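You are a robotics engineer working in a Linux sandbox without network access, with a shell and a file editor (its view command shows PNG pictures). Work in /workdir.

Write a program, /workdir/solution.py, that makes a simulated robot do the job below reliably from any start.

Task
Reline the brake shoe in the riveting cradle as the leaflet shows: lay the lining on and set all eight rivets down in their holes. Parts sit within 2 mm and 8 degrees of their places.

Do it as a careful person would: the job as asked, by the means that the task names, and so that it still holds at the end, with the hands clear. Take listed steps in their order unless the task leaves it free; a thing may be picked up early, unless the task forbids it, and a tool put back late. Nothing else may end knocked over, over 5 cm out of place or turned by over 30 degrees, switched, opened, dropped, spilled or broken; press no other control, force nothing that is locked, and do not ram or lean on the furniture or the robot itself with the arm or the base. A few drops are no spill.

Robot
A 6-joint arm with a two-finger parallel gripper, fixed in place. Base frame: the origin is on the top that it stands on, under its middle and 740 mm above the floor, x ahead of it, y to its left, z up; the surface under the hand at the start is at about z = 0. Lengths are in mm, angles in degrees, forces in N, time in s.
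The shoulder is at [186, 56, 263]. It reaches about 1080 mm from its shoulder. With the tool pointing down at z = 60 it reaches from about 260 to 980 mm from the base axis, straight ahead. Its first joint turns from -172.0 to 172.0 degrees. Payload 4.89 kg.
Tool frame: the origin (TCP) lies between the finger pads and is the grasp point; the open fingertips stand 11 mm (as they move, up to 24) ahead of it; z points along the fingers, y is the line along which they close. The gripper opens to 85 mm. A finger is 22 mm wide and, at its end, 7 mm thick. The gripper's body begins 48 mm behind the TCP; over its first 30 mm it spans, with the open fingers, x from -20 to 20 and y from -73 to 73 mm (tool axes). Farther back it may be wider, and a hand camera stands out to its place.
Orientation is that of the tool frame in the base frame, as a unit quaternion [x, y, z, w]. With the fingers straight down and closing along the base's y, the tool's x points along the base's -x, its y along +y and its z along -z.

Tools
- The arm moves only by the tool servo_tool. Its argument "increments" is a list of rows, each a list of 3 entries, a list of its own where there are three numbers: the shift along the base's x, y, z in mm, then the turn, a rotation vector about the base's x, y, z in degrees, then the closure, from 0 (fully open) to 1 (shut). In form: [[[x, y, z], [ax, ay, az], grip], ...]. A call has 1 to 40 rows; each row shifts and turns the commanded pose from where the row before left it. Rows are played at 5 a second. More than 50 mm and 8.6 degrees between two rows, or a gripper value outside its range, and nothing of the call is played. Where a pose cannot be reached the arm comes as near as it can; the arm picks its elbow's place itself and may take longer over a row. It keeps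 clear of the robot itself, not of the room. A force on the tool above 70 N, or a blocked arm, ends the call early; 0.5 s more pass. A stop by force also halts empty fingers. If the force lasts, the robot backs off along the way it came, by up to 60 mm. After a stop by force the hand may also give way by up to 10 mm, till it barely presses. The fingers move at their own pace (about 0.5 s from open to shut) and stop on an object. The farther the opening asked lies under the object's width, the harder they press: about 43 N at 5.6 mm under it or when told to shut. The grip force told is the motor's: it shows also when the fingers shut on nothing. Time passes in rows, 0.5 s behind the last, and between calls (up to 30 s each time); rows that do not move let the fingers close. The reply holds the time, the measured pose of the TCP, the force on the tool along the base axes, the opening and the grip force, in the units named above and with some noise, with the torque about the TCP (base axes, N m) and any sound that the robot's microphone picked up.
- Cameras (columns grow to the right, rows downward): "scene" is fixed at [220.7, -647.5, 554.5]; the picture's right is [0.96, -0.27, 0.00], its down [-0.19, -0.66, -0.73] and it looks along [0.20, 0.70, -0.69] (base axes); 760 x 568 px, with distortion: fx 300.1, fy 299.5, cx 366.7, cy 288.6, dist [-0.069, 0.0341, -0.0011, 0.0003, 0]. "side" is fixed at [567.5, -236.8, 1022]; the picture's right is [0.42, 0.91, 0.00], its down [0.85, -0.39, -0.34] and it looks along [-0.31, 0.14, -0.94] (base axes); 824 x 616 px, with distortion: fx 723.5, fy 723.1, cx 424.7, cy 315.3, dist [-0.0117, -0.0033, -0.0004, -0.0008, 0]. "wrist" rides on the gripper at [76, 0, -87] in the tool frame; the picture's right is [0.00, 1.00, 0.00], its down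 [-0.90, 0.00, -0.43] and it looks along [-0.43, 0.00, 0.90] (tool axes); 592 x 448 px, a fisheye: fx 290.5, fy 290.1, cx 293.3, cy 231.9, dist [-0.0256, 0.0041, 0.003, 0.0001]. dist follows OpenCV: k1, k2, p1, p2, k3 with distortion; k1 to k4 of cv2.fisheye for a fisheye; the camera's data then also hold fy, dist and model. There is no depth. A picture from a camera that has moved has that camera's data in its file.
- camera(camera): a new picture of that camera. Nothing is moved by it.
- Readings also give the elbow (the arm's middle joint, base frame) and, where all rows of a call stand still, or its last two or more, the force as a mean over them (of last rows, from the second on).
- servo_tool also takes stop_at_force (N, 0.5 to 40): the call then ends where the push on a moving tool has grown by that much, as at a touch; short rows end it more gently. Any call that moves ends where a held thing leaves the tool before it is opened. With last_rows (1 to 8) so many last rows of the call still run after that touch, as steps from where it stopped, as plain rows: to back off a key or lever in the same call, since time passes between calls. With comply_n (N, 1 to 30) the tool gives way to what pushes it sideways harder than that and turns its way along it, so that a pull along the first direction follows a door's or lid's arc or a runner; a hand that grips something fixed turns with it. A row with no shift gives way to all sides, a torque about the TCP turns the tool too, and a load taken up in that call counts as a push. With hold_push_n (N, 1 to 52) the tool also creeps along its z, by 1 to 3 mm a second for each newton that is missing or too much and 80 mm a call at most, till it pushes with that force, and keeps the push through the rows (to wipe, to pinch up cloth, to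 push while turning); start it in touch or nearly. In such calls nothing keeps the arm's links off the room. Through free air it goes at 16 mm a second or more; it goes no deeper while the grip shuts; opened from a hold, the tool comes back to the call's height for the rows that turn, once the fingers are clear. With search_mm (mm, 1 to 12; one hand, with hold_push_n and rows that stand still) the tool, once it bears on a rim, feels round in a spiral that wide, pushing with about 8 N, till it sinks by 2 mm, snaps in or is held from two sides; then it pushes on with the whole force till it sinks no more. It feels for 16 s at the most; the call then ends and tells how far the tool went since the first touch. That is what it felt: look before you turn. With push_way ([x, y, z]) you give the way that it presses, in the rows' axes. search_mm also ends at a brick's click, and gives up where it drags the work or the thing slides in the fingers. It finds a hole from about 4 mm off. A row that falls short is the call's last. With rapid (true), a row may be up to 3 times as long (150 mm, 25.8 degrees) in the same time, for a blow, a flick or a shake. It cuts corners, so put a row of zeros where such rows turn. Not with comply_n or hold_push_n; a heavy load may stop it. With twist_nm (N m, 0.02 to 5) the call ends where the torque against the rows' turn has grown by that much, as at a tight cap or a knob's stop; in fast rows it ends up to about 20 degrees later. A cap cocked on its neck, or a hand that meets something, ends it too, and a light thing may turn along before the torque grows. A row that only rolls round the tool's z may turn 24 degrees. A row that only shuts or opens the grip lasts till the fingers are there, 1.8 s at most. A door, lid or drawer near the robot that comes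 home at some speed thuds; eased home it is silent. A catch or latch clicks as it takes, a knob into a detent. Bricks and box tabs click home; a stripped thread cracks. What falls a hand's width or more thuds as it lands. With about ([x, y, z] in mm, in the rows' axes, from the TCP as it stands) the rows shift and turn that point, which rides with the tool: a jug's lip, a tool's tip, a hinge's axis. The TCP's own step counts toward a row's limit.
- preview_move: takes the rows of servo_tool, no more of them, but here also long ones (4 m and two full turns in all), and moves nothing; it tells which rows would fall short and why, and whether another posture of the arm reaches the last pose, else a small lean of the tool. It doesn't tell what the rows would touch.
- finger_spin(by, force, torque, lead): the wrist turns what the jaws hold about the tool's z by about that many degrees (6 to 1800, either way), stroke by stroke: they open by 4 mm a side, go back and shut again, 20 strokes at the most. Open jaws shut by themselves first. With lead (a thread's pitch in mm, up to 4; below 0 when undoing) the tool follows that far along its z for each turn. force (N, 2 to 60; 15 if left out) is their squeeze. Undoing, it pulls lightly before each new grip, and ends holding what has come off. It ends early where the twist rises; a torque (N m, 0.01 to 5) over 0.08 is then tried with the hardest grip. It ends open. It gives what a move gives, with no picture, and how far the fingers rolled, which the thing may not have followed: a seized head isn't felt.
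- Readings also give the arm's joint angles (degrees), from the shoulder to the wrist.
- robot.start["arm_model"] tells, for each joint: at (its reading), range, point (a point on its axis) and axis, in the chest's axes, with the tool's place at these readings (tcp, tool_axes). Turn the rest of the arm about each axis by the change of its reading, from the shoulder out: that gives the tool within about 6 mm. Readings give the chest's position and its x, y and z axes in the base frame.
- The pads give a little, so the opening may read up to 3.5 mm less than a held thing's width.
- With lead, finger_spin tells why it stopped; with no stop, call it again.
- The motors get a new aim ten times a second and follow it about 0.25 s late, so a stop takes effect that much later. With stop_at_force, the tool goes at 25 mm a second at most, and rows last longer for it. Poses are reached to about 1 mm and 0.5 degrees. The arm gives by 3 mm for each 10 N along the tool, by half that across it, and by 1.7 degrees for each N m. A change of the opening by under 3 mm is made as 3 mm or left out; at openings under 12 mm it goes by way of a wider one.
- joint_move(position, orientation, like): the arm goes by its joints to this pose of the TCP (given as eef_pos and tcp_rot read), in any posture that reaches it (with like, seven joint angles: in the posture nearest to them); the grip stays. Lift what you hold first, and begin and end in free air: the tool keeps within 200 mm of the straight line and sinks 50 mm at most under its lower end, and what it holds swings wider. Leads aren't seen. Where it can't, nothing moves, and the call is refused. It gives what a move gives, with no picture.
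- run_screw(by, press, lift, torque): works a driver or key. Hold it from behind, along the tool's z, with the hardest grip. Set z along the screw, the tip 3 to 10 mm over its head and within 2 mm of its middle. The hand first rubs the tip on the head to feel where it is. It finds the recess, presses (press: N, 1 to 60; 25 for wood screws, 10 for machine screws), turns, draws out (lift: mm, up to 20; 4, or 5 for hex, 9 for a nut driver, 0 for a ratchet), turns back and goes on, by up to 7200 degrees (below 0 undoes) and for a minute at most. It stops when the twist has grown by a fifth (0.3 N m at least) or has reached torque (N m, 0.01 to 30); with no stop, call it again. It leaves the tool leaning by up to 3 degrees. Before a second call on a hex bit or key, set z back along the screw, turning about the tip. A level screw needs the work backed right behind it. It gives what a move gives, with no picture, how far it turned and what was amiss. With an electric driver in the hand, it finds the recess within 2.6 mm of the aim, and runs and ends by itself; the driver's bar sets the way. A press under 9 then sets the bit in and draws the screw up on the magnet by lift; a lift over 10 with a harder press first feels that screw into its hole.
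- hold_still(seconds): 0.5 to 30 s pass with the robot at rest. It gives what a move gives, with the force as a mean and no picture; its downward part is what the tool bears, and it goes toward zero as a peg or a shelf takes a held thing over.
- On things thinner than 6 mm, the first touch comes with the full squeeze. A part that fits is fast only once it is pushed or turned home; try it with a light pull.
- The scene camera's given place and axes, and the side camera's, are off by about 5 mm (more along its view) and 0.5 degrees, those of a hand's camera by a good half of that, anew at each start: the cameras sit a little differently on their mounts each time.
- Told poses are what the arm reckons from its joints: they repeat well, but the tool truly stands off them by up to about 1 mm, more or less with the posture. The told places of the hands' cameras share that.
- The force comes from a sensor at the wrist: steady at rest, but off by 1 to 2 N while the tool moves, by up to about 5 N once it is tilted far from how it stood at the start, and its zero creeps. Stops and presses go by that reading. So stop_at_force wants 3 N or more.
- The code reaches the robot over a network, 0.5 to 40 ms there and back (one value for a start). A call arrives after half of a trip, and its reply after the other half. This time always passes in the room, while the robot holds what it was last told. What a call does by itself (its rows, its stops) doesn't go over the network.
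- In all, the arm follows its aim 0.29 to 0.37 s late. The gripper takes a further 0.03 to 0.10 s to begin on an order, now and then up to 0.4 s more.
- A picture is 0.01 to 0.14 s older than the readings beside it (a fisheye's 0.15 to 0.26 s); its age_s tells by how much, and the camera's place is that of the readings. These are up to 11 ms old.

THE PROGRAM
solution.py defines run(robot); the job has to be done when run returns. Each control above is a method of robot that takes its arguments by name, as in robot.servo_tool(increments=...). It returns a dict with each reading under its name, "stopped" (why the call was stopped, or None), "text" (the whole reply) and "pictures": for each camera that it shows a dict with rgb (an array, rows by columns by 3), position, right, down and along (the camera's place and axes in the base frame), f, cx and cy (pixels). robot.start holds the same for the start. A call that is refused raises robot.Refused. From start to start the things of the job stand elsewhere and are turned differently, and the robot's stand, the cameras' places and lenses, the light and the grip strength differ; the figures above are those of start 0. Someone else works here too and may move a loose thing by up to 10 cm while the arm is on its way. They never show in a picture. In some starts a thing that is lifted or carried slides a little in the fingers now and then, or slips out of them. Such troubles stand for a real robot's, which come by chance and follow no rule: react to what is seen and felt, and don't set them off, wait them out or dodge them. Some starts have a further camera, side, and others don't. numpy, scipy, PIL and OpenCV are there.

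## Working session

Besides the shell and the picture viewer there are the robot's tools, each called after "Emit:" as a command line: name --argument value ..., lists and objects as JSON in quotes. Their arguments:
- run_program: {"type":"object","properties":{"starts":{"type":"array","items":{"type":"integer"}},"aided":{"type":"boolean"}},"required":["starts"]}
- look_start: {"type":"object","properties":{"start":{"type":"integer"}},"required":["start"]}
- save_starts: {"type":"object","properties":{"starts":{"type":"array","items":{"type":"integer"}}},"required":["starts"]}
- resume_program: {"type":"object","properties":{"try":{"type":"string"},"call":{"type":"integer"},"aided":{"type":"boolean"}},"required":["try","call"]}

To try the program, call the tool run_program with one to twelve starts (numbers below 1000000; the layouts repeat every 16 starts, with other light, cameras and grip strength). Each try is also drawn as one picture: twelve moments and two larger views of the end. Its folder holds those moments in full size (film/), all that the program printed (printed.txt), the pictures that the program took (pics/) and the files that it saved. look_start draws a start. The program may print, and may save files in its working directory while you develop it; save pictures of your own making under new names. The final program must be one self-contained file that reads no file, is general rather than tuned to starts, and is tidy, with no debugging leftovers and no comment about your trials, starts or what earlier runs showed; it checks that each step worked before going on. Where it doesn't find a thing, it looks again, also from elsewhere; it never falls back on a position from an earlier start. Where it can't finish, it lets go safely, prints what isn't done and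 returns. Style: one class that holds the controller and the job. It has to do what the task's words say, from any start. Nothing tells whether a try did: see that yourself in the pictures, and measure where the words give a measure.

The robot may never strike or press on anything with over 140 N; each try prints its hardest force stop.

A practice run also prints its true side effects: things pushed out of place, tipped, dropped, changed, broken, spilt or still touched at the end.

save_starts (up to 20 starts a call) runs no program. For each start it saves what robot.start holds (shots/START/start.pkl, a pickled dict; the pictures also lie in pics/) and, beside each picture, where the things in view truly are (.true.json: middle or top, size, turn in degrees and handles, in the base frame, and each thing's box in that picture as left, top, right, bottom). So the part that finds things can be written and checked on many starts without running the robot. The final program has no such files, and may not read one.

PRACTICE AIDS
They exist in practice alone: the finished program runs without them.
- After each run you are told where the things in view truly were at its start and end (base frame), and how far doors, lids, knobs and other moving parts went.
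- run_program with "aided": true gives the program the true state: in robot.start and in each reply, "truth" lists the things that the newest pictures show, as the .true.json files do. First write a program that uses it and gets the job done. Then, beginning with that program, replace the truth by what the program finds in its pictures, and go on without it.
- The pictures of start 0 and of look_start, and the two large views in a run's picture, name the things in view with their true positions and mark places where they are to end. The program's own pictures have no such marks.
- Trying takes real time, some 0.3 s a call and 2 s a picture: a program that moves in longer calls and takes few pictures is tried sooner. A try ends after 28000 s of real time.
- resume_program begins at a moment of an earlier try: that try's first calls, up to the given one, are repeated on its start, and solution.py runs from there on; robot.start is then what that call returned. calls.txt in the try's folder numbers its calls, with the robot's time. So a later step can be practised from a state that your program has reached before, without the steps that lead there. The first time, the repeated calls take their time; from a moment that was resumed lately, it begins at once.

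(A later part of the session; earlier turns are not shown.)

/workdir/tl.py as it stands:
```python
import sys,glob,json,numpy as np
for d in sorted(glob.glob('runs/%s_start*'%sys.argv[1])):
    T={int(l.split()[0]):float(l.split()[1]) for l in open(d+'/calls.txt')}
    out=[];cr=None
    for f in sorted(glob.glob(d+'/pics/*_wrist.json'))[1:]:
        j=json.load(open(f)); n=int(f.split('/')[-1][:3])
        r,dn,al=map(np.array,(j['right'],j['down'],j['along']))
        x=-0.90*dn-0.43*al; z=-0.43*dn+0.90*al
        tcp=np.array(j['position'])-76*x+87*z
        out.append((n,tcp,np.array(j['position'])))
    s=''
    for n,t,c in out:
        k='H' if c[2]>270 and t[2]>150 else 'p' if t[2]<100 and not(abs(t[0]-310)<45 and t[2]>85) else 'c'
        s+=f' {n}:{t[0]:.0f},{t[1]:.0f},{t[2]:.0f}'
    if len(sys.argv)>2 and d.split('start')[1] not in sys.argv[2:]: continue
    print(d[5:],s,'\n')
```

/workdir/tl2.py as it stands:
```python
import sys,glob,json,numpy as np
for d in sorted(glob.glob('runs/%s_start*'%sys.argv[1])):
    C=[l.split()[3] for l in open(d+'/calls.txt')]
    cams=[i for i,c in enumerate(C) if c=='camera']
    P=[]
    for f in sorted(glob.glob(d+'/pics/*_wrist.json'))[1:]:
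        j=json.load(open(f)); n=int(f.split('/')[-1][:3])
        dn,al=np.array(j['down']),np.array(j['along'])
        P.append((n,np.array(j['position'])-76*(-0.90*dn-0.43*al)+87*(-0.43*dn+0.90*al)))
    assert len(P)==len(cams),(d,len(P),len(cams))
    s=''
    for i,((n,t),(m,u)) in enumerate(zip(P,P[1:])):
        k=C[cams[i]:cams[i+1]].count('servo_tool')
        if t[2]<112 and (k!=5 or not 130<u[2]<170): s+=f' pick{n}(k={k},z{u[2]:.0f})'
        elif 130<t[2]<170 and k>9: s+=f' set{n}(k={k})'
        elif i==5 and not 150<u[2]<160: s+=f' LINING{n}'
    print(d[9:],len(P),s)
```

```bash
cd /workdir && grep -v "stopped: stopped in row [0-9]*: the force on the tool changed" runs/050_start5/notes.txt | cut -c1-190 | head -50
```

```text
1063s c9 #2 rivets ((0.48 (140 -112 0) -1.00))
1095s c11 #2 pick [139.6 -112.0 0.0] cost 19.50 lean 36.00 hold 144.00 [-50.7 35.5 129.9 -39.3 -117.0 135.4] True 18.00
1095s c12 #3 match 0.25 [-0.6 -0.1 0.0] False True
1103s c16 #3 load 0.89
1103s c16 #3 way refused True [-9.8 11.9 143.5 -15.4 -67.7 113.0] 45.64
1103s c16 #3 way refused True [0.1 21.7 131.7 -26.1 -66.0 91.2] 45.68
1103s c16 #3 way refused True [2.9 29.8 121.7 -39.6 -68.6 61.8] 45.99
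1103s c16 #3 way refused True [-30.2 22.7 142.0 -27.7 -64.7 101.7] 46.49
1103s c16 #3 way refused True [2.2 34.7 115.6 -50.1 -77.1 30.9] 46.51
1103s c16 #3 way refused True [15.6 8.4 141.7 -3.1 -81.6 124.9] 46.74
1103s c16 #3 way refused True [-16.9 14.8 144.6 -15.7 -62.4 61.6] 46.82
1103s c16 #3 way refused True [28.3 39.9 104.4 -56.7 -102.0 -28.4] 47.50
1103s c16 #3 way refused True [-6.0 29.0 125.2 -40.1 -70.5 52.6] 47.65
1103s c16 #3 way refused True [21.7 40.2 107.2 -56.7 -104.7 9.6] 47.67
1103s c16 #3 way refused True [-6.3 32.6 122.3 -44.0 -68.9 7.4] 47.70
1103s c16 #3 way refused True [35.0 36.9 108.3 -49.5 -109.2 -51.5] 47.88
1103s c16 #3 way refused True [-1.1 30.1 124.7 -38.1 -64.9 100.8] 47.99
1103s c16 #3 way refused True [44.2 35.1 108.7 -42.9 -113.1 -73.4] 48.25
1103s c16 #3 TROUBLE the arm finds no free way
1103s c16 #3 back off [7.1 11.0 24.0] [7.1 11.0 24.0]
1134s c17 #3 TROUBLE the arm fell short of its aim
1142s c21 #4 held 0.24 [0.3 0.0 0.2] [-0.0 12.0 -0.0] cost 45.63 lean 24.00 [-9.8 11.9 143.5 -15.4 -67.7 113.0]
1142s c21 #4    true slide [-1.0 -0.4 0.3] err [-0.6 0.4 -1.2]
1142s c21 #4 aside [283.0 190.7 45.4] 24.00 -0.50
1150s c25 #4 TROUBLE a rivet had to be put down again
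1159s c34 #7 rivets ((0.74 (294 200 20) 0.20))
1165s c36 #7 pick [294.3 200.2 20.4] cost 23.12 lean 6.00 hold 83.50 [10.4 17.7 128.2 -30.2 -85.4 -50.1] False 25.00
1165s c37 #8 match 0.82 [0.2 0.3 0.0] False False
1172s c41 #8 load 0.80
1180s c44 #9 held 0.63 [0.8 -0.1 0.6] [5.3 2.3 2.2] cost 17.48 lean 56.70 [-19.8 19.8 132.8 -0.1 -141.9 56.4]
1180s c44 #9    true slide [0.5 -1.4 0.2] err [0.3 0.7 0.8]
1181s c47 #10 held 0.56 [-0.0 -0.0 -0.0] [-0.0 0.2 0.0] cost 25.12 lean 54.70 [-19.3 23.8 127.9 -11.0 -142.7 62.3]
1181s c47 #10    true slide [-0.3 -0.8 -0.4] err [0.3 0.8 0.4]
1181s c47 #10 set 7 depth 14.00 lining [-1.7 -0.8 0.3]
1185s c49 #10 push 0 left 0.71
1188s c52 #11 seat 7 seated (0.67 1.00 0.89 0.00)
1193s c55 #12 cpu 71.42
```

```bash
cd /workdir && python3 final.py solution.py && cp solution.py final_v4.py && cp -r parts parts_v12 && diff final_v3.py final_v4.py | grep "^>" | cut -c1-110
```

```text
long 1435 101 if not self.can_rest(new.pose) or centred and new.
1946 lines
> def base_plate():
>     return solid(shift(10, -40, 85), (140, 170, 15))
> 
> 
>     plate = solid_distance(points, base_plate()) - 5
> def rivet_anyhow(views, point, possible):
>     """The rivet whose bulk is at a point, whichever way it leans, and how well it matches.
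> 
>     Of the possible poses, one that leaves brass unexplained counts for less.
>     """
>     def brass(views):
>         return sum(view.sample(view.layers["brass"], view.project(point + 4 * moves)).sum()
>                    for view in views)
> 
>         best = []
>             best.append((scores.max(), poses[scores.argmax()]))
>         for _, pose in sorted(best, key=lambda result: -result[0])[:2]:
>             pose = fit_rivet(views, pose, pose, (2, 2, 2, 10, 10, 0))
>             if possible(pose):
>                 unexplained = brass(without_rivet(views, pose)) / (brass(views) + 1e-6)
>                 found.append((pose, rivet_match(views, pose[None])[0], unexplained))
>     return max(found, key=lambda result: result[1] - result[2] / 2, default=(None, 0.0))[:2]
>         if not self.held and self.reading["opening"] > RIVET_WIDTHS[0]:
>             self.opening = max(self.opening, RELEASE_OPENING)
>         """What may hide a rivet: the robot's base plate, and the cradle with the lining on it."""
>         return [base_plate()] + cradle_solids(self.cradle) + arch_solids(self.lining, LINING_RADIUS)
>     def can_rest(self, pose):
>         """Whether a rivet can have this pose; only in the lining may its head be sunk."""
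>         ends = carry(pose, [(0, 0, -HEAD_THICK / 2), (0, 0, -RIVET_LENGTH)])
>         head, tip = self.distance(ends)
>         return (max(head, tip) if ends[0, 2] > 60 else head) > -2 and ends[1, 2] > -3
> 
>             if not self.can_rest(new.pose) or centred and new.score < DUBIOUS_RIVET and not self.lap:
>             leaning = [rivet_anyhow(best_views(rest, point), point, self.can_rest)
>                        for point in points[:3]]
>         """The pose of the rivet before the fingers, made finer unless something hides it."""
>         head, tip = (hidden(end, view.camera[:3, 3], view.screens)
>                      for end in carry(rivet.pose, [(0, 0, 0), (0, 0, -RIVET_LENGTH)]))
>         if not head and match > (0.3 if rivet.misses > 1 else 0.5) and np.linalg.norm(move) < 4:
>             return pose
>         if head or tip:
>             return rivet.pose
>         raise Trouble("a rivet is not as it was seen")
>         """Put the held rivet's shank into a hole as far as the fingers allow; let it drop home.
> 
>         A shank that stops on the counterbore's floor pecks for the hole; one above it gives up.
>         """
>             left = (self.pose()[:3, 3] - goal[:3, 3]) @ axis
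>             if left < 1.8 + 0.2 * count:
>             if left > depth - SEAT_DEPTH:
>                 break
>         self.grip(RELEASE_OPENING)
```

Emit:
run_program --starts '[116,117,118,119,120,121,122,123,124,125,126,127]'

```text
start 116: the program ran to its end; ended at 346 s after 218 calls; force stops 0; side effects: none; picture: runs/051_start116/film.png
truly, at the start (base frame, mm): new brake lining middle [287.0, 291.0, 32.0], turned -91.0 degrees; brass rivet middle [263.0, -330.0, 22.0], turned 175.0 degrees; brass rivet middle [399.0, -258.0, 22.0], turned 79.0 degrees; brass rivet middle [183.0, -297.0, 10.0], turned 118.0 degrees; brass rivet middle [342.0, -212.0, 22.0], turned -93.0 degrees; brass rivet middle [190.0, -222.0, 10.0], turned -162.0 degrees; brass rivet middle [340.0, -258.0, 22.0], turned -93.0 degrees; brass rivet middle [292.0, -378.0, 10.0], turned -53.0 degrees; brass rivet middle [414.0, -350.0, 6.0], turned 8.0 degrees; relining leaflet middle [562.0, 49.0, 133.0], turned -88.0 degrees; rivet board middle [336.0, -235.0, 10.0], turned -93.0 degrees; riveting cradle middle [310.0, 25.0, 49.0], turned -90.0 degrees
truly, at the end (base frame, mm): new brake lining middle [309.0, 26.0, 89.0], turned -90.0 degrees; brass rivet middle [325.0, 99.0, 76.0], turned -127.0 degrees; brass rivet middle [325.0, 0.0, 92.0], turned 105.0 degrees; brass rivet middle [294.0, 99.0, 76.0], turned -78.0 degrees; brass rivet middle [325.0, -49.0, 77.0], turned -10.0 degrees; brass rivet middle [325.0, 51.0, 92.0], turned -117.0 degrees; brass rivet middle [294.0, 0.0, 92.0], turned -55.0 degrees; brass rivet middle [294.0, 51.0, 92.0], turned -56.0 degrees; brass rivet middle [294.0, -49.0, 77.0], turned 31.0 degrees; riveting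 cradle middle [310.0, 25.0, 49.0], turned -90.0 degrees; relining leaflet middle [562.0, 49.0, 133.0], turned -88.0 degrees; rivet board middle [336.0, -234.0, 10.0], turned -93.0 degrees; lining board middle [307.0, 290.0, 6.0], turned -91.0 degrees

start 117: the program ran to its end; ended at 520 s after 314 calls; force stops 0; side effects: none; picture: runs/051_start117/film.png
truly, at the start (base frame, mm): new brake lining middle [294.0, 209.0, 32.0], turned -91.0 degrees; brass rivet middle [212.0, -205.0, 10.0], turned -178.0 degrees; brass rivet middle [403.0, -9.0, 10.0], turned 104.0 degrees; brass rivet middle [238.0, -446.0, 6.0], turned 68.0 degrees; brass rivet middle [320.0, -312.0, 22.0], turned -90.0 degrees; brass rivet middle [286.0, -293.0, 22.0], turned 132.0 degrees; brass rivet middle [320.0, -358.0, 22.0], turned -90.0 degrees; brass rivet middle [179.0, -419.0, 10.0], turned 23.0 degrees; brass rivet middle [347.0, -442.0, 10.0], turned 125.0 degrees; relining leaflet middle [575.0, -107.0, 133.0], turned -91.0 degrees; lining board middle [314.0, 209.0, 6.0], turned -91.0 degrees; riveting cradle middle [310.0, -75.0, 49.0], turned -90.0 degrees
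truly, at the end (base frame, mm): new brake lining middle [310.0, -75.0, 89.0], turned -90.0 degrees; brass rivet middle [325.0, -49.0, 92.0], turned -169.0 degrees; brass rivet middle [294.0, -1.0, 76.0], turned -102.0 degrees; brass rivet middle [326.0, -1.0, 76.0], turned -102.0 degrees; brass rivet middle [294.0, -49.0, 92.0], turned -124.0 degrees; brass rivet middle [294.0, -149.0, 76.0], turned 149.0 degrees; brass rivet middle [294.0, -100.0, 92.0], turned 2.0 degrees; brass rivet middle [326.0, -100.0, 92.0], turned 80.0 degrees; brass rivet middle [325.0, -149.0, 76.0], turned -168.0 degrees; riveting cradle middle [310.0, -75.0, 49.0], turned -90.0 degrees; rivet board middle [316.0, -336.0, 10.0], turned -91.0 degrees; relining leaflet middle [575.0, -107.0, 133.0], turned -91.0 degrees; lining board middle [314.0, 209.0, 6.0], turned -91.0 degrees

start 118: the program ran to its end; ended at 312 s after 199 calls; force stops 0; side effects: none; picture: runs/051_start118/film.png
truly, at the start (base frame, mm): new brake lining middle [299.0, 197.0, 32.0], turned -90.0 degrees; brass rivet middle [224.0, -109.0, 10.0], turned 146.0 degrees; brass rivet middle [406.0, -443.0, 10.0], turned -170.0 degrees; brass rivet middle [210.0, -212.0, 10.0], turned 100.0 degrees; brass rivet middle [320.0, -312.0, 22.0], turned -90.0 degrees; brass rivet middle [304.0, -230.0, 10.0], turned -151.0 degrees; brass rivet middle [320.0, -358.0, 22.0], turned -90.0 degrees; brass rivet middle [303.0, -430.0, 22.0], turned -108.0 degrees; brass rivet middle [404.0, -158.0, 10.0], turned 147.0 degrees; relining leaflet middle [570.0, -42.0, 133.0], turned -93.0 degrees; riveting cradle middle [310.0, -75.0, 49.0], turned -90.0 degrees
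truly, at the end (base frame, mm): new brake lining middle [309.0, -75.0, 89.0], turned -90.0 degrees; brass rivet middle [325.0, -49.0, 92.0], turned 143.0 degrees; brass rivet middle [326.0, -149.0, 77.0], turned 149.0 degrees; brass rivet middle [294.0, -1.0, 76.0], turned 149.0 degrees; brass rivet middle [326.0, -1.0, 76.0], turned -53.0 degrees; brass rivet middle [325.0, -100.0, 92.0], turned -147.0 degrees; brass rivet middle [294.0, -149.0, 77.0], turned -50.0 degrees; brass rivet middle [294.0, -49.0, 92.0], turned -104.0 degrees; brass rivet middle [294.0, -100.0, 92.0], turned 111.0 degrees; riveting cradle middle [310.0, -75.0, 49.0], turned -90.0 degrees; rivet board middle [315.0, -335.0, 10.0], turned -90.0 degrees; relining leaflet middle [570.0, -42.0, 133.0], turned -93.0 degrees; lining board middle [319.0, 197.0, 6.0], turned -90.0 degrees; new pad board middle [220.0, -330.0, -163.0], turned -90.0 degrees

start 119: the program ran to its end; ended at 319 s after 207 calls; force stops 0; side effects: none; picture: runs/051_start119/film.png
truly, at the start (base frame, mm): new brake lining middle [295.0, 285.0, 32.0], turned -90.0 degrees; brass rivet middle [272.0, -127.0, 10.0], turned 100.0 degrees; brass rivet middle [400.0, -289.0, 22.0], turned 124.0 degrees; brass rivet middle [225.0, -319.0, 22.0], turned 106.0 degrees; brass rivet middle [320.0, -212.0, 22.0], turned -90.0 degrees; brass rivet middle [192.0, -290.0, 10.0], turned 15.0 degrees; brass rivet middle [320.0, -258.0, 22.0], turned -90.0 degrees; brass rivet middle [217.0, -216.0, 22.0], turned -145.0 degrees; brass rivet middle [394.0, -18.0, 10.0], turned 151.0 degrees; relining leaflet middle [557.0, 12.0, 133.0], turned -84.0 degrees; lining board middle [315.0, 285.0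, 6.0], turned -90.0 degrees; riveting cradle middle [310.0, 25.0, 49.0], turned -90.0 degrees
truly, at the end (base frame, mm): new brake lining middle [310.0, 25.0, 89.0], turned -90.0 degrees; brass rivet middle [326.0, 51.0, 92.0], turned 102.0 degrees; brass rivet middle [326.0, 99.0, 76.0], turned -170.0 degrees; brass rivet middle [295.0, 51.0, 92.0], turned -125.0 degrees; brass rivet middle [294.0, 0.0, 92.0], turned -94.0 degrees; brass rivet middle [294.0, -49.0, 76.0], turned 6.0 degrees; brass rivet middle [294.0, 99.0, 76.0], turned -57.0 degrees; brass rivet middle [326.0, 0.0, 92.0], turned -147.0 degrees; brass rivet middle [326.0, -49.0, 76.0], turned 128.0 degrees; riveting cradle middle [310.0, 25.0, 49.0], turned -90.0 degrees; relining leaflet middle [557.0, 12.0, 133.0], turned -84.0 degrees; rivet board middle [315.0, -235.0, 10.0], turned -90.0 degrees; lining board middle [315.0, 285.0, 6.0], turned -90.0 degrees

start 120: the program ran to its end; ended at 367 s after 221 calls; force stops 0; side effects: none; picture: runs/051_start120/film.png
truly, at the start (base frame, mm): new brake lining middle [300.0, 189.0, 32.0], turned -95.0 degrees; brass rivet middle [202.0, -404.0, 6.0], turned -90.0 degrees; brass rivet middle [341.0, -240.0, 22.0], turned 78.0 degrees; brass rivet middle [239.0, -457.0, 10.0], turned -71.0 degrees; brass rivet middle [320.0, -312.0, 22.0], turned -90.0 degrees; brass rivet middle [192.0, -454.0, 10.0], turned -143.0 degrees; brass rivet middle [320.0, -358.0, 22.0], turned -90.0 degrees; brass rivet middle [299.0, -466.0, 10.0], turned 95.0 degrees; brass rivet middle [391.0, -229.0, 10.0], turned 128.0 degrees; rivet board middle [315.0, -335.0, 10.0], turned -90.0 degrees
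truly, at the end (base frame, mm): new brake lining middle [310.0, -75.0, 89.0], turned -90.0 degrees; brass rivet middle [326.0, -149.0, 76.0], turned -33.0 degrees; brass rivet middle [326.0, -50.0, 92.0], turned 140.0 degrees; brass rivet middle [326.0, -1.0, 76.0], turned 100.0 degrees; brass rivet middle [326.0, -101.0, 92.0], turned -56.0 degrees; brass rivet middle [295.0, -149.0, 76.0], turned -149.0 degrees; brass rivet middle [294.0, -1.0, 76.0], turned -53.0 degrees; brass rivet middle [295.0, -50.0, 92.0], turned 101.0 degrees; brass rivet middle [294.0, -100.0, 92.0], turned 125.0 degrees; riveting cradle middle [310.0, -75.0, 49.0], turned -90.0 degrees; relining leaflet middle [563.0, -41.0, 133.0], turned -93.0 degrees; rivet board middle [315.0, -335.0, 10.0], turned -90.0 degrees; lining board middle [320.0, 187.0, 6.0], turned -95.0 degrees

start 121: the program ran to its end; ended at 438 s after 260 calls; force stops 0; side effects: none; picture: runs/051_start121/film.png
truly, at the start (base frame, mm): new brake lining middle [291.0, 202.0, 32.0], turned -90.0 degrees; brass rivet middle [205.0, -391.0, 6.0], turned 109.0 degrees; brass rivet middle [379.0, -256.0, 22.0], turned 47.0 degrees; brass rivet middle [296.0, -412.0, 22.0], turned 161.0 degrees; brass rivet middle [313.0, -319.0, 22.0], turned -81.0 degrees; brass rivet middle [215.0, -199.0, 10.0], turned 29.0 degrees; brass rivet middle [321.0, -364.0, 22.0], turned -81.0 degrees; brass rivet middle [211.0, -89.0, 10.0], turned -59.0 degrees; brass rivet middle [402.0, -333.0, 22.0], turned -132.0 degrees; rivet board middle [312.0, -343.0, 10.0], turned -81.0 degrees
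truly, at the end (base frame, mm): new brake lining middle [310.0, -74.0, 89.0], turned -90.0 degrees; brass rivet middle [326.0, -149.0, 77.0], turned -170.0 degrees; brass rivet middle [326.0, -100.0, 92.0], turned 34.0 degrees; brass rivet middle [294.0, -49.0, 92.0], turned 145.0 degrees; brass rivet middle [295.0, -1.0, 76.0], turned 31.0 degrees; brass rivet middle [294.0, -100.0, 92.0], turned 30.0 degrees; brass rivet middle [294.0, -149.0, 77.0], turned -170.0 degrees; brass rivet middle [326.0, -49.0, 92.0], turned -11.0 degrees; brass rivet middle [326.0, -1.0, 76.0], turned -53.0 degrees; riveting cradle middle [310.0, -75.0, 49.0], turned -90.0 degrees; relining leaflet middle [556.0, -38.0, 133.0], turned -93.0 degrees; rivet board middle [312.0, -343.0, 10.0], turned -81.0 degrees; lining board middle [311.0, 202.0, 6.0], turned -90.0 degrees; cam parts board middle [235.0, 159.0, -161.0], turned -90.0 degrees

start 122: the program ran to its end; ended at 316 s after 202 calls; force stops 0; side effects: none; picture: runs/051_start122/film.png
truly, at the start (base frame, mm): new brake lining middle [299.0, 195.0, 32.0], turned -99.0 degrees; brass rivet middle [304.0, -232.0, 10.0], turned -24.0 degrees; brass rivet middle [412.0, -146.0, 10.0], turned -179.0 degrees; brass rivet middle [202.0, -478.0, 10.0], turned 174.0 degrees; brass rivet middle [340.0, -317.0, 22.0], turned -87.0 degrees; brass rivet middle [180.0, -394.0, 10.0], turned -39.0 degrees; brass rivet middle [342.0, -363.0, 22.0], turned -87.0 degrees; brass rivet middle [232.0, -179.0, 10.0], turned -124.0 degrees; brass rivet middle [373.0, -444.0, 10.0], turned -180.0 degrees; relining leaflet middle [572.0, -101.0, 133.0], turned -90.0 degrees; riveting cradle middle [310.0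, -75.0, 49.0], turned -90.0 degrees; lining board middle [319.0, 192.0, 6.0], turned -99.0 degrees
truly, at the end (base frame, mm): new brake lining middle [309.0, -75.0, 89.0], turned -90.0 degrees; brass rivet middle [325.0, -101.0, 92.0], turned -32.0 degrees; brass rivet middle [294.0, -101.0, 92.0], turned 146.0 degrees; brass rivet middle [325.0, -149.0, 76.0], turned -149.0 degrees; brass rivet middle [294.0, -1.0, 76.0], turned -57.0 degrees; brass rivet middle [294.0, -149.0, 76.0], turned 31.0 degrees; brass rivet middle [325.0, -1.0, 76.0], turned -32.0 degrees; brass rivet middle [325.0, -49.0, 92.0], turned -104.0 degrees; brass rivet middle [294.0, -49.0, 92.0], turned -146.0 degrees; riveting cradle middle [310.0, -75.0, 49.0], turned -90.0 degrees; relining leaflet middle [572.0, -101.0, 133.0], turned -90.0 degrees; rivet board middle [336.0, -340.0, 10.0], turned -87.0 degrees; lining board middle [319.0, 192.0, 6.0], turned -99.0 degrees

start 123: the program ran to its end; ended at 353 s after 220 calls; force stops 0; side effects: none; picture: runs/051_start123/film.png
truly, at the start (base frame, mm): new brake lining middle [53.0, 356.0, 32.0], turned -45.0 degrees; brass rivet middle [195.0, 109.0, 10.0], turned 122.0 degrees; brass rivet middle [576.0, -66.0, 10.0], turned 143.0 degrees; brass rivet middle [532.0, -102.0, 22.0], turned -16.0 degrees; brass rivet middle [474.0, 14.0, 22.0], turned -41.0 degrees; brass rivet middle [433.0, -72.0, 22.0], turned -133.0 degrees; brass rivet middle [508.0, -16.0, 22.0], turned -41.0 degrees; brass rivet middle [460.0, -124.0, 10.0], turned -52.0 degrees; brass rivet middle [505.0, 111.0, 22.0], turned -52.0 degrees; rivet board middle [488.0, -4.0, 10.0], turned -41.0 degrees
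truly, at the end (base frame, mm): new brake lining middle [272.0, 166.0, 89.0], turned -45.0 degrees; brass rivet middle [335.0, 125.0, 76.0], turned -165.0 degrees; brass rivet middle [231.0, 229.0, 76.0], turned -108.0 degrees; brass rivet middle [243.0, 173.0, 92.0], turned -10.0 degrees; brass rivet middle [313.0, 102.0, 76.0], turned -57.0 degrees; brass rivet middle [265.0, 195.0, 92.0], turned -132.0 degrees; brass rivet middle [301.0, 159.0, 92.0], turned -34.0 degrees; brass rivet middle [208.0, 207.0, 76.0], turned 100.0 degrees; brass rivet middle [279.0, 137.0, 92.0], turned -79.0 degrees; riveting cradle middle [272.0, 166.0, 49.0], turned -45.0 degrees; relining leaflet middle [435.0, 384.0, 133.0], turned -45.0 degrees; rivet board middle [488.0, -4.0, 10.0], turned -41.0 degrees; lining board middle [67.0, 371.0, 6.0], turned -45.0 degrees

start 124: the program ran to its end; ended at 333 s after 213 calls; force stops 0; side effects: none; picture: runs/051_start124/film.png
truly, at the start (base frame, mm): new brake lining middle [295.0, 185.0, 32.0], turned -90.0 degrees; brass rivet middle [179.0, -344.0, 10.0], turned 88.0 degrees; brass rivet middle [391.0, -350.0, 22.0], turned 92.0 degrees; brass rivet middle [198.0, -278.0, 10.0], turned -95.0 degrees; brass rivet middle [353.0, -326.0, 22.0], turned -89.0 degrees; brass rivet middle [197.0, -477.0, 10.0], turned -113.0 degrees; brass rivet middle [354.0, -372.0, 22.0], turned -89.0 degrees; brass rivet middle [265.0, -277.0, 22.0], turned -92.0 degrees; brass rivet middle [429.0, -300.0, 22.0], turned -13.0 degrees; relining leaflet middle [582.0, -84.0, 133.0], turned -90.0 degrees; lining board middle [315.0, 185.0, 6.0], turned -90.0 degrees
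truly, at the end (base frame, mm): new brake lining middle [311.0, -75.0, 89.0], turned -90.0 degrees; brass rivet middle [326.0, -1.0, 76.0], turned 53.0 degrees; brass rivet middle [295.0, -149.0, 77.0], turned 104.0 degrees; brass rivet middle [295.0, -100.0, 92.0], turned -94.0 degrees; brass rivet middle [326.0, -100.0, 92.0], turned -82.0 degrees; brass rivet middle [295.0, -49.0, 92.0], turned -79.0 degrees; brass rivet middle [326.0, -149.0, 77.0], turned -31.0 degrees; brass rivet middle [326.0, -49.0, 92.0], turned -33.0 degrees; brass rivet middle [295.0, -1.0, 76.0], turned 31.0 degrees; riveting cradle middle [310.0, -75.0, 49.0], turned -90.0 degrees; relining leaflet middle [582.0, -84.0, 133.0], turned -90.0 degrees; rivet board middle [349.0, -350.0, 10.0], turned -89.0 degrees; lining board middle [315.0, 185.0, 6.0], turned -90.0 degrees

start 125: the program ran to its end; ended at 304 s after 195 calls; force stops 0; side effects: none; picture: runs/051_start125/film.png
truly, at the start (base frame, mm): new brake lining middle [289.0, 286.0, 32.0], turned -88.0 degrees; brass rivet middle [233.0, -239.0, 22.0], turned -115.0 degrees; brass rivet middle [399.0, -71.0, 10.0], turned 22.0 degrees; brass rivet middle [189.0, -294.0, 10.0], turned -157.0 degrees; brass rivet middle [320.0, -212.0, 22.0], turned -90.0 degrees; brass rivet middle [225.0, -106.0, 10.0], turned 37.0 degrees; brass rivet middle [320.0, -258.0, 22.0], turned -90.0 degrees; brass rivet middle [213.0, -33.0, 10.0], turned -143.0 degrees; brass rivet middle [357.0, -378.0, 10.0], turned 98.0 degrees; rivet board middle [315.0, -235.0, 10.0], turned -90.0 degrees
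truly, at the end (base frame, mm): new brake lining middle [310.0, 25.0, 89.0], turned -90.0 degrees; brass rivet middle [326.0, 99.0, 76.0], turned -53.0 degrees; brass rivet middle [294.0, -1.0, 92.0], turned -11.0 degrees; brass rivet middle [325.0, -49.0, 77.0], turned -156.0 degrees; brass rivet middle [294.0, 99.0, 76.0], turned 10.0 degrees; brass rivet middle [326.0, -1.0, 92.0], turned 33.0 degrees; brass rivet middle [294.0, -49.0, 77.0], turned -89.0 degrees; brass rivet middle [326.0, 51.0, 92.0], turned 151.0 degrees; brass rivet middle [295.0, 50.0, 92.0], turned 146.0 degrees; riveting cradle middle [310.0, 25.0, 49.0], turned -90.0 degrees; rivet board middle [315.0, -235.0, 10.0], turned -90.0 degrees; relining leaflet middle [575.0, 20.0, 133.0], turned -91.0 degrees; lining board middle [309.0, 287.0, 6.0], turned -88.0 degrees

start 126: the program ran to its end; ended at 417 s after 272 calls; force stops 0; side effects: none; picture: runs/051_start126/film.png
truly, at the start (base frame, mm): new brake lining middle [305.0, 297.0, 32.0], turned -93.0 degrees; brass rivet middle [227.0, -44.0, 10.0], turned -122.0 degrees; brass rivet middle [399.0, -30.0, 10.0], turned -152.0 degrees; brass rivet middle [266.0, -126.0, 10.0], turned 65.0 degrees; brass rivet middle [331.0, -224.0, 22.0], turned -99.0 degrees; brass rivet middle [213.0, -327.0, 22.0], turned -169.0 degrees; brass rivet middle [324.0, -270.0, 22.0], turned -99.0 degrees; brass rivet middle [254.0, -217.0, 22.0], turned 172.0 degrees; brass rivet middle [360.0, -274.0, 22.0], turned -25.0 degrees; rivet board middle [322.0, -246.0, 10.0], turned -99.0 degrees
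truly, at the end (base frame, mm): new brake lining middle [310.0, 25.0, 89.0], turned -90.0 degrees; brass rivet middle [326.0, 51.0, 92.0], turned 168.0 degrees; brass rivet middle [294.0, -1.0, 92.0], turned 168.0 degrees; brass rivet middle [326.0, -1.0, 92.0], turned 103.0 degrees; brass rivet middle [295.0, 99.0, 76.0], turned -53.0 degrees; brass rivet middle [325.0, -49.0, 76.0], turned -170.0 degrees; brass rivet middle [326.0, 99.0, 76.0], turned -31.0 degrees; brass rivet middle [294.0, 51.0, 92.0], turned -163.0 degrees; brass rivet middle [294.0, -49.0, 76.0], turned -28.0 degrees; riveting cradle middle [310.0, 25.0, 49.0], turned -90.0 degrees; relining leaflet middle [569.0, 39.0, 133.0], turned -93.0 degrees; rivet board middle [322.0, -246.0, 10.0], turned -99.0 degrees; lining board middle [325.0, 296.0, 6.0], turned -93.0 degrees

start 127: the program ran to its end; ended at 397 s after 261 calls; force stops 0; side effects: none; picture: runs/051_start127/film.png
truly, at the start (base frame, mm): new brake lining middle [291.0, 215.0, 32.0], turned -94.0 degrees; brass rivet middle [219.0, -109.0, 10.0], turned 0.0 degrees; brass rivet middle [416.0, -166.0, 10.0], turned -67.0 degrees; brass rivet middle [221.0, -339.0, 22.0], turned 175.0 degrees; brass rivet middle [320.0, -312.0, 22.0], turned -90.0 degrees; brass rivet middle [220.0, -425.0, 22.0], turned 171.0 degrees; brass rivet middle [320.0, -358.0, 22.0], turned -90.0 degrees; brass rivet middle [217.0, -462.0, 10.0], turned 46.0 degrees; brass rivet middle [356.0, -224.0, 10.0], turned 10.0 degrees; rivet board middle [315.0, -335.0, 10.0], turned -90.0 degrees
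truly, at the end (base frame, mm): new brake lining middle [310.0, -75.0, 89.0], turned -90.0 degrees; brass rivet middle [326.0, -49.0, 92.0], turned 55.0 degrees; brass rivet middle [294.0, -101.0, 92.0], turned -105.0 degrees; brass rivet middle [326.0, -1.0, 76.0], turned -53.0 degrees; brass rivet middle [326.0, -149.0, 76.0], turned -50.0 degrees; brass rivet middle [294.0, -149.0, 76.0], turned 169.0 degrees; brass rivet middle [294.0, -1.0, 76.0], turned 20.0 degrees; brass rivet middle [294.0, -49.0, 92.0], turned 57.0 degrees; brass rivet middle [326.0, -101.0, 92.0], turned 10.0 degrees; riveting cradle middle [310.0, -75.0, 49.0], turned -90.0 degrees; relining leaflet middle [548.0, -82.0, 133.0], turned -89.0 degrees; rivet board middle [315.0, -335.0, 10.0], turned -90.0 degrees; lining board middle [311.0, 213.0, 6.0], turned -94.0 degrees
```

```bash
cd /workdir && cmp solution.py final_v4.py && echo same && python3 tl2.py 051 | head -100
```

```text
same
start116 49 
start117 65  pick81(k=1,z133) set107(k=19) set147(k=12) pick184(k=7,z133) pick220(k=1,z132) set278(k=12) set303(k=10)
start118 44 
start119 45  set159(k=12)
start120 46  set234(k=12)
start121 55  set91(k=19)
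start122 42  set108(k=14)
start123 49  pick102(k=4,z138)
start124 46  pick168(k=6,z125) pick187(k=7,z137)
start125 42 
start126 62  LINING25 pick147(k=5,z124)
start127 60  LINING26 pick201(k=1,z126) pick250(k=1,z126)
```

```bash
cd /workdir && python3 tl.py 051 117 121 126 127 | cut -c1-1500 | head -120; ls; ls tries 2>/dev/null | tail -20
```

```text
051_start117  4:399,1,380 8:378,-346,331 11:378,-76,331 15:378,173,331 19:361,-73,210 26:294,209,138 36:309,-75,155 46:315,-89,205 49:281,-102,205 53:298,216,207 62:297,-43,210 65:392,-163,209 68:296,-272,210 72:391,-372,209 75:295,-473,210 81:346,-441,96 84:361,-395,133 88:320,-431,133 91:312,-439,124 95:325,-329,104 104:295,-38,161 107:291,-28,157 131:360,-323,259 134:361,-73,259 138:361,177,259 144:291,-45,160 147:289,-48,161 161:290,-48,164 164:307,-34,203 171:294,-37,163 174:292,-45,208 177:330,17,208 181:309,-1,207 184:403,-9,95 194:424,1,133 197:398,18,132 200:408,-55,124 204:210,-204,95 211:326,-36,158 217:323,-39,162 220:284,-292,107 223:269,-337,132 226:269,-263,124 229:377,-275,132 233:308,-344,104 240:294,-107,158 243:289,-111,159 249:288,-114,163 252:177,-416,95 259:326,-109,158 265:327,-111,163 271:434,-75,84 278:295,11,137 292:294,10,141 295:241,-454,84 303:326,10,137 315:325,12,139 318:287,-293,107 325:296,-176,137 331:293,-180,139 334:347,-440,95 341:327,-176,135 346:324,-178,140 349:314,-87,207 353:280,-100,207 

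051_start121  5:399,1,380 8:386,-342,330 12:386,-72,330 15:386,178,331 19:366,-75,200 26:290,202,138 36:310,-75,156 46:310,-90,198 49:278,-97,198 53:299,214,200 60:395,74,200 63:300,-46,200 66:396,-166,200 70:300,-276,200 73:396,-376,200 76:301,-476,200 82:295,-412,107 91:295,-38,158 115:366,-325,250 118:366,-75,251 122:365,175,251 128:294,-38,160 131:293,-35,159 139:294,-37,163 143:293,-41,198 146:295,-21,198 152:315,-59,198 158:217,-86,95 166:325,-39,160 171:326,-39,164 175:212,-200,96 182:294,-109,159 188:293,-111,163 191:377,-257,107 199:325,-110,158 204:323,-111,162 207:310,-320,107 215:293,30,136 221:296,31,140 224:399,-333,107 232:326,31,136 239:326,31,141 245:319,-363,108 252:294,-176,136 256:291,-177,140 261:289,-179,141 264:214,-403,123 267:171,-401,123 271:221,-388,115 274:189,-389,83 281:338,-161,135 287:339,-163,139 290:267,-197,186 293:309,-90,199 296:277,-97,198 

051_start126  4:399,0,379 8:382,-250,331 11:382,20,330 15:382,270,330 19:365,24,202 25:307,297,138 40:385,-246,243 43:345,24,243 47:415,154,242 50:366,294,243 55:314,247,131 70:385,-246,243 73:346,24,243 76:416,154,243 80:366,293,243 85:323,247,133 95:310,25,156 103:312,10,201 106:279,2,201 112:365,-226,253 115:365,24,252 119:366,274,253 122:301,313,203 125:396,174,203 128:301,54,202 132:395,-67,202 135:300,-176,203 138:395,-277,202 141:299,-376,202 147:213,-328,107 155:212,-351,124 158:226,-301,117 161:138,-329,124 164:138,-329,124 168:214,-351,125 171:226,-301,117 174:255,-216,108 182:295,62,160 187:295,62,165 191:235,-47,95 198:327,63,160 204:327,61,166 207:399,-30,95 215:295,-10,159 220:293,-12,163 224:265,-126,95 231:326,-11,159 237:326,-12,163 240:330,-225,107 248:295,128,138 253:297,130,142 256:323,-270,108 264:327,128,138 269:327,130,141 273:359,-275,107 280:294,-80,137 285:293,-81,140 289:212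,-325,107 296:325,-79,137 301:324,-82,141 305:279,49,201 308:279,2,201 

051_start127  4:399,0,380 8:378,-346,331 12:377,-76,331 15:378,174,330 19:362,-75,204 26:289,214,138 38:384,-345,245 41:344,-75,244 44:414,55,244 48:364,195,244 54:290,213,138 70:384,-344,244 73:344,-75,245 76:414,56,244 80:364,195,245 84:310,77,173 93:309,-77,157 101:312,-90,202 105:281,-99,202 108:299,215,205 112:394,75,204 115:299,-45,204 118:394,-165,204 121:299,-275,204 125:395,-375,205 128:300,-475,204 134:217,-463,95 142:294,-40,159 148:295,-39,163 151:219,-110,95 159:326,-39,158 164:327,-38,163 168:416,-165,95 176:294,-110,158 181:297,-109,163 184:355,-223,94 192:326,-110,158 198:327,-110,162 201:320,-311,107 204:285,-275,126 207:298,-327,126 210:349,-312,118 214:323,-357,107 222:293,31,135 227:296,34,138 231:223,-337,107 238:325,31,136 244:326,33,139 250:212,-428,95 253:197,-476,126 256:197,-402,118 259:235,-439,126 262:220,-424,106 270:294,-178,136 275:295,-179,140 278:319,-310,106 286:325,-178,136 291:325,-179,139 294:312,-88,201 297:279,-99,202 

__pycache__
build.sh
chk.py
data.py
debug_tail.py
dev.py
ed.py
exp
fake.py
final.py
final_v1.py
final_v2.py
final_v3.py
final_v4.py
fit0.py
geo.py
kin.py
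lib.py
mkres.py
mo.py
mont.py
mounts.pkl
mounts2.pkl
parts
parts_v1
parts_v10
parts_v11
parts_v12
parts_v2
parts_v3
parts_v4
parts_v5
parts_v6
parts_v7
parts_v8
parts_v9
pics
prev.pkl
rep.sh
runs
rv.py
shots
solution.py
start0
summ.py
t1.py
t10.py
t11.py
t12.py
t13.py
t14.py
t15.py
t16.py
t17.py
t18.py
t19.py
t2.py
t20.py
t21.py
t22.py
t23.py
t24.py
t25.py
t26.py
t27.py
t28.py
t29.py
t3.py
t30.py
t31.py
t32.py
t33.py
t34.py
t35.py
t36.py
t37.py
t4.py
t5.py
t6.py
t7.py
t8.py
t9.py
t_bundle.py
t_close.py
t_dims.py
t_locate.py
t_prof.py
t_riv.py
t_seat.py
tl.py
tl2.py
v
x0.npy
zoom.py
```

```bash
cd /workdir && ls runs | tail -14; ls runs/051_start126; cat mo.py; ls runs/051_start126/pics | head -60; cat runs/051_start126/calls.txt | sed -n 18,100p | cut -c1-200
```

```text
049_start11
050_start5
051_start116
051_start117
051_start118
051_start119
051_start120
051_start121
051_start122
051_start123
051_start124
051_start125
051_start126
051_start127
calls.txt
film
film.png
pics
printed.txt
solution.py
import sys,cv2,numpy as np
ims=[]
for a in sys.argv[1:]:
    s,ns=a.split(':')
    for n in ns.split(','):
        im=cv2.imread(f'runs/{s}/pics/{int(n):03d}_wrist.png')[90:390,120:470]
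        im=cv2.resize(im,None,fx=1.15,fy=1.15,interpolation=cv2.INTER_CUBIC)
        cv2.putText(im,f'{s[4:]} {n}',(5,18),0,.55,(0,255,0),2); ims.append(im)
while len(ims)%4: ims.append(ims[0]*0)
cv2.imwrite('v/a.png',np.vstack([np.hstack(ims[i:i+4]) for i in range(0,len(ims),4)]))
000_scene.json
000_scene.png
000_side.json
000_side.png
000_wrist.json
000_wrist.png
004_wrist.json
004_wrist.png
008_wrist.json
008_wrist.png
011_wrist.json
011_wrist.png
015_wrist.json
015_wrist.png
019_wrist.json
019_wrist.png
025_wrist.json
025_wrist.png
040_wrist.json
040_wrist.png
043_wrist.json
043_wrist.png
047_wrist.json
047_wrist.png
050_wrist.json
050_wrist.png
055_wrist.json
055_wrist.png
070_wrist.json
070_wrist.png
073_wrist.json
073_wrist.png
076_wrist.json
076_wrist.png
080_wrist.json
080_wrist.png
085_wrist.json
085_wrist.png
095_wrist.json
095_wrist.png
103_wrist.json
103_wrist.png
106_wrist.json
106_wrist.png
112_wrist.json
112_wrist.png
115_wrist.json
115_wrist.png
119_wrist.json
119_wrist.png
122_wrist.json
122_wrist.png
125_wrist.json
125_wrist.png
128_wrist.json
128_wrist.png
132_wrist.json
132_wrist.png
135_wrist.json
135_wrist.png
18 29.1 s servo_tool
19 29.2 s preview_move
20 32.2 s servo_tool
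21 32.2 s camera
22 34.2 s servo_tool
23 36.6 s servo_tool
24 38.2 s servo_tool
25 40.5 s servo_tool
26 40.5 s preview_move
27 41.9 s servo_tool
28 50.7 s servo_tool
29 51.7 s servo_tool
30 51.8 s preview_move
31 55.8 s servo_tool
32 55.8 s camera
33 56.0 s preview_move
34 58.9 s servo_tool
35 58.9 s camera
36 59.0 s preview_move
37 61.0 s servo_tool
38 61.1 s camera
39 61.2 s preview_move
40 63.2 s servo_tool
41 63.2 s camera
42 76.2 s servo_tool
43 76.3 s preview_move
44 79.7 s servo_tool
45 79.7 s camera
46 81.7 s servo_tool
47 84.1 s servo_tool
48 85.7 s servo_tool
49 87.2 s servo_tool
50 87.2 s preview_move
51 88.7 s servo_tool
52 97.5 s servo_tool
53 98.5 s servo_tool
54 98.6 s preview_move
55 102.6 s servo_tool
56 102.6 s camera
57 102.8 s preview_move
58 105.6 s servo_tool
59 105.6 s camera
60 105.8 s preview_move
61 107.8 s servo_tool
62 107.8 s camera
63 108.0 s preview_move
64 110.0 s servo_tool
65 110.0 s camera
66 123.2 s servo_tool
67 123.2 s preview_move
68 127.1 s servo_tool
69 127.1 s camera
70 129.2 s servo_tool
71 131.7 s servo_tool
72 133.3 s servo_tool
73 135.6 s servo_tool
74 135.6 s preview_move
75 137.1 s servo_tool
76 139.3 s servo_tool
77 139.3 s camera
78 140.9 s servo_tool
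79 144.2 s servo_tool
80 145.8 s servo_tool
81 147.6 s servo_tool
82 147.7 s preview_move
83 149.8 s servo_tool
84 149.8 s camera
85 149.9 s preview_move
86 153.3 s servo_tool
87 153.3 s camera
88 162.5 s servo_tool
89 164.1 s servo_tool
90 164.2 s preview_move
91 166.6 s servo_tool
92 166.6 s camera
93 166.8 s preview_move
94 169.4 s servo_tool
95 169.4 s camera
96 169.6 s preview_move
97 172.3 s servo_tool
98 172.3 s camera
99 173.3 s preview_move
100 174.9 s servo_tool
```

```bash
cd /workdir && cat > /tmp/m2.py <<'E'
import sys,cv2,numpy as np
ims=[]
for a in sys.argv[1:]:
    s,ns=a.split(':')
    for n in ns.split(','):
        im=cv2.imread(f'runs/{s}/pics/{int(n):03d}_wrist.png')
        im=cv2.resize(im,None,fx=.75,fy=.75,interpolation=cv2.INTER_AREA)
        cv2.putText(im,f'{s[4:]} {n}',(5,18),0,.55,(0,255,0),2); ims.append(im)
while len(ims)%4: ims.append(ims[0]*0)
cv2.imwrite('v/a.png',np.vstack([np.hstack(ims[i:i+4]) for i in range(0,len(ims),4)]))
E
python3 /tmp/m2.py 051_start126:25,50,55,80,85,95,103,106 051_start127:26,48,54,80,84,93,101,105; grep -n "def lay_lining" -A70 solution.py; grep -n "def pick_lining" -A70 solution.py
```

```text
1613:    def lay_lining(self):
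1614-        """Lower the lining between the cradle's guides till the shoe bears it."""
1615-        spins = turn(z=0), turn(z=180)
1616-        ways = [self.laying_way(self.held.pose @ spin, self.aim) for spin in spins]
1617-        choice = self.travel(ways, (0.0, 10.0))
1618-        self.held.pose = self.held.pose @ spins[choice]
1619-        self.line(ways[choice][-2], 35)
1620-        view = self.look()
1621-        lining = self.fit_lining([view], view.hand @ self.held.pose, (14, 0, 8, 0, 14, 0))
1622-        if lining is None:
1623-            self.put_aside()
1624-            raise Trouble("the lining is not made out in the hand")
1625-        self.held.pose = inverse(view.hand) @ lining
1626-        goal = self.bed() @ inverse(self.held.pose)
1627-        self.line(shift(z=20) @ goal, 6)
1628-        self.line(self.lag() @ shift(z=-1.5) @ goal, 2.5, stop_at_force=6)
1629-        for searches_left in (2, 1, 0):
1630-            if self.pose()[2, 3] - goal[2, 3] < 2:
1631-                return self.let_go(LINING_OPENING, UP)
1632-            if searches_left:
1633-                self.feel_round()
1634-        self.line(shift(z=25) @ self.aim, 8)
1635-        raise Trouble("the lining does not go down between its guides")
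1636-
1637-    def look_over_cradle(self):
1638-        self.opening = FULL_OPENING
1639-        return [self.look_at(self.cradle[:3, 3], [carry(self.cradle, (along, 40, 190))])
1640-                for along in (-50, 50)]
1641-
1642-    def check_lining(self):
1643-        """Make sure that the lining lies on the shoe, between the guides."""
1644-        seen = [self.fit_lining([view], self.bed(), (6, 6, 8, 0, 0, 2))
1645-                for view in self.look_over_cradle()]
1646-        offsets = [np.r_[difference(np.eye(4), inverse(self.bed()) @ lining)]
1647-                   for lining in seen if lining is not None]
1648-        if not offsets or (np.abs(np.mean(offsets, 0)) > LINING_PLAY).any():
1649-            raise Trouble("the lining does not lie on the shoe")
1650-        self.lining, self.lining_laid = self.bed() @ nudge(np.mean(offsets, 0)), True
1651-
1652-    def place_lining(self):
1653-        if not self.held:
1654-            self.doubts = []
1655-            if self.lining is None:
1656-                self.find_lining()
1657-            self.pick_lining()
1658-        self.lay_lining()
1659-        self.check_lining()
1660-
1661-    # ------------------------------------------------------------ the rivets
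1662-
1663-    def hole(self, index):
1664-        return self.lining @ on_arch(LINING_RADIUS, *HOLES[index])
1665-
1666-    def lining_in(self, view):
1667-        """Where a view shows the laid lining, which has some play; its cradle stands loose."""
1668-        sights = [(view, lining_outline())]
1669-        lining, support = fit(sights, self.lining, (1, 1, 1, 0.2, 0.2, 0.2))
1670-        if support < 0.65:
1671-            guess = best_nudge(sights, self.lining, (9, 9, 0, 0, 0, 4.5), 1.5)
1672-            pushed = fit(sights, guess, (1, 1, 1, 0.2, 0.2, 1))
1673-            lining, support = pushed if pushed[1] > support + 0.1 else (lining, support)
1674-        return lining if support > 0.4 else self.lining
1675-
1676-    def hole_state(self, index, views):
1677-        """What most of the views that can tell show in a hole; None if none can."""
1678-        place = on_arch(LINING_RADIUS, *HOLES[index])
1679-        shown = [hole_shows(view, self.lining_in(view) @ place) for view in views]
1680-        states = ("seated", "other") if self.seated[index] else ("other", "seated")
1681-        return max((*states, "empty"), key=shown.count) if any(shown) else None
1682-
1683-    def setting_ways(self, index, held=None):
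1597:    def pick_lining(self):
1598-        """Take the lining by its crown, after a last look from above it."""
1599-        lining, self.opening = self.lining, LINING_OPENING
1600-        lining = lining @ turn(z=180 * (lining[:3, 0] @ self.cradle[:3, 0] < 0))
1601-        kinds = list(product((0, 8, -8, 20, -20), (0, 6, -6), (0, 180)))
1602-        holds = np.array([lining_hold(*kind) for kind in kinds])
1603-        grasps = lining @ inverse(holds)
1604-        costs = (self.effort(np.array([self.laying_way(held, lining) for held in holds]))
1605-                 + np.abs(kinds) @ (0.1, 1, 0) + self.crowding(grasps, LINING_OPENING) / 4)
1606-        choice = self.travel(np.stack([grasps @ shift(z=-75), grasps], 1), costs)
1607-        lining, self.lining = self.fit_lining([self.look()], lining, (6, 6, 6, 0, 0, 2)), None
1608-        if lining is None:
1609-            raise Trouble("the lining is no longer where it was")
1610-        self.depot = lining if self.depot is None else self.depot
1611-        self.take(lining @ inverse(holds[choice]), lining, LINING_WIDTHS, 30, UP)
1612-
1613-    def lay_lining(self):
1614-        """Lower the lining between the cradle's guides till the shoe bears it."""
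1615-        spins = turn(z=0), turn(z=180)
1616-        ways = [self.laying_way(self.held.pose @ spin, self.aim) for spin in spins]
1617-        choice = self.travel(ways, (0.0, 10.0))
1618-        self.held.pose = self.held.pose @ spins[choice]
1619-        self.line(ways[choice][-2], 35)
1620-        view = self.look()
1621-        lining = self.fit_lining([view], view.hand @ self.held.pose, (14, 0, 8, 0, 14, 0))
1622-        if lining is None:
1623-            self.put_aside()
1624-            raise Trouble("the lining is not made out in the hand")
1625-        self.held.pose = inverse(view.hand) @ lining
1626-        goal = self.bed() @ inverse(self.held.pose)
1627-        self.line(shift(z=20) @ goal, 6)
1628-        self.line(self.lag() @ shift(z=-1.5) @ goal, 2.5, stop_at_force=6)
1629-        for searches_left in (2, 1, 0):
1630-            if self.pose()[2, 3] - goal[2, 3] < 2:
1631-                return self.let_go(LINING_OPENING, UP)
1632-            if searches_left:
1633-                self.feel_round()
1634-        self.line(shift(z=25) @ self.aim, 8)
1635-        raise Trouble("the lining does not go down between its guides")
1636-
1637-    def look_over_cradle(self):
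1638-        self.opening = FULL_OPENING
1639-        return [self.look_at(self.cradle[:3, 3], [carry(self.cradle, (along, 40, 190))])
1640-                for along in (-50, 50)]
1641-
1642-    def check_lining(self):
1643-        """Make sure that the lining lies on the shoe, between the guides."""
1644-        seen = [self.fit_lining([view], self.bed(), (6, 6, 8, 0, 0, 2))
1645-                for view in self.look_over_cradle()]
1646-        offsets = [np.r_[difference(np.eye(4), inverse(self.bed()) @ lining)]
1647-                   for lining in seen if lining is not None]
1648-        if not offsets or (np.abs(np.mean(offsets, 0)) > LINING_PLAY).any():
1649-            raise Trouble("the lining does not lie on the shoe")
1650-        self.lining, self.lining_laid = self.bed() @ nudge(np.mean(offsets, 0)), True
1651-
1652-    def place_lining(self):
1653-        if not self.held:
1654-            self.doubts = []
1655-            if self.lining is None:
1656-                self.find_lining()
1657-            self.pick_lining()
1658-        self.lay_lining()
1659-        self.check_lining()
1660-
1661-    # ------------------------------------------------------------ the rivets
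1662-
1663-    def hole(self, index):
1664-        return self.lining @ on_arch(LINING_RADIUS, *HOLES[index])
1665-
1666-    def lining_in(self, view):
1667-        """Where a view shows the laid lining, which has some play; its cradle stands loose."""
```

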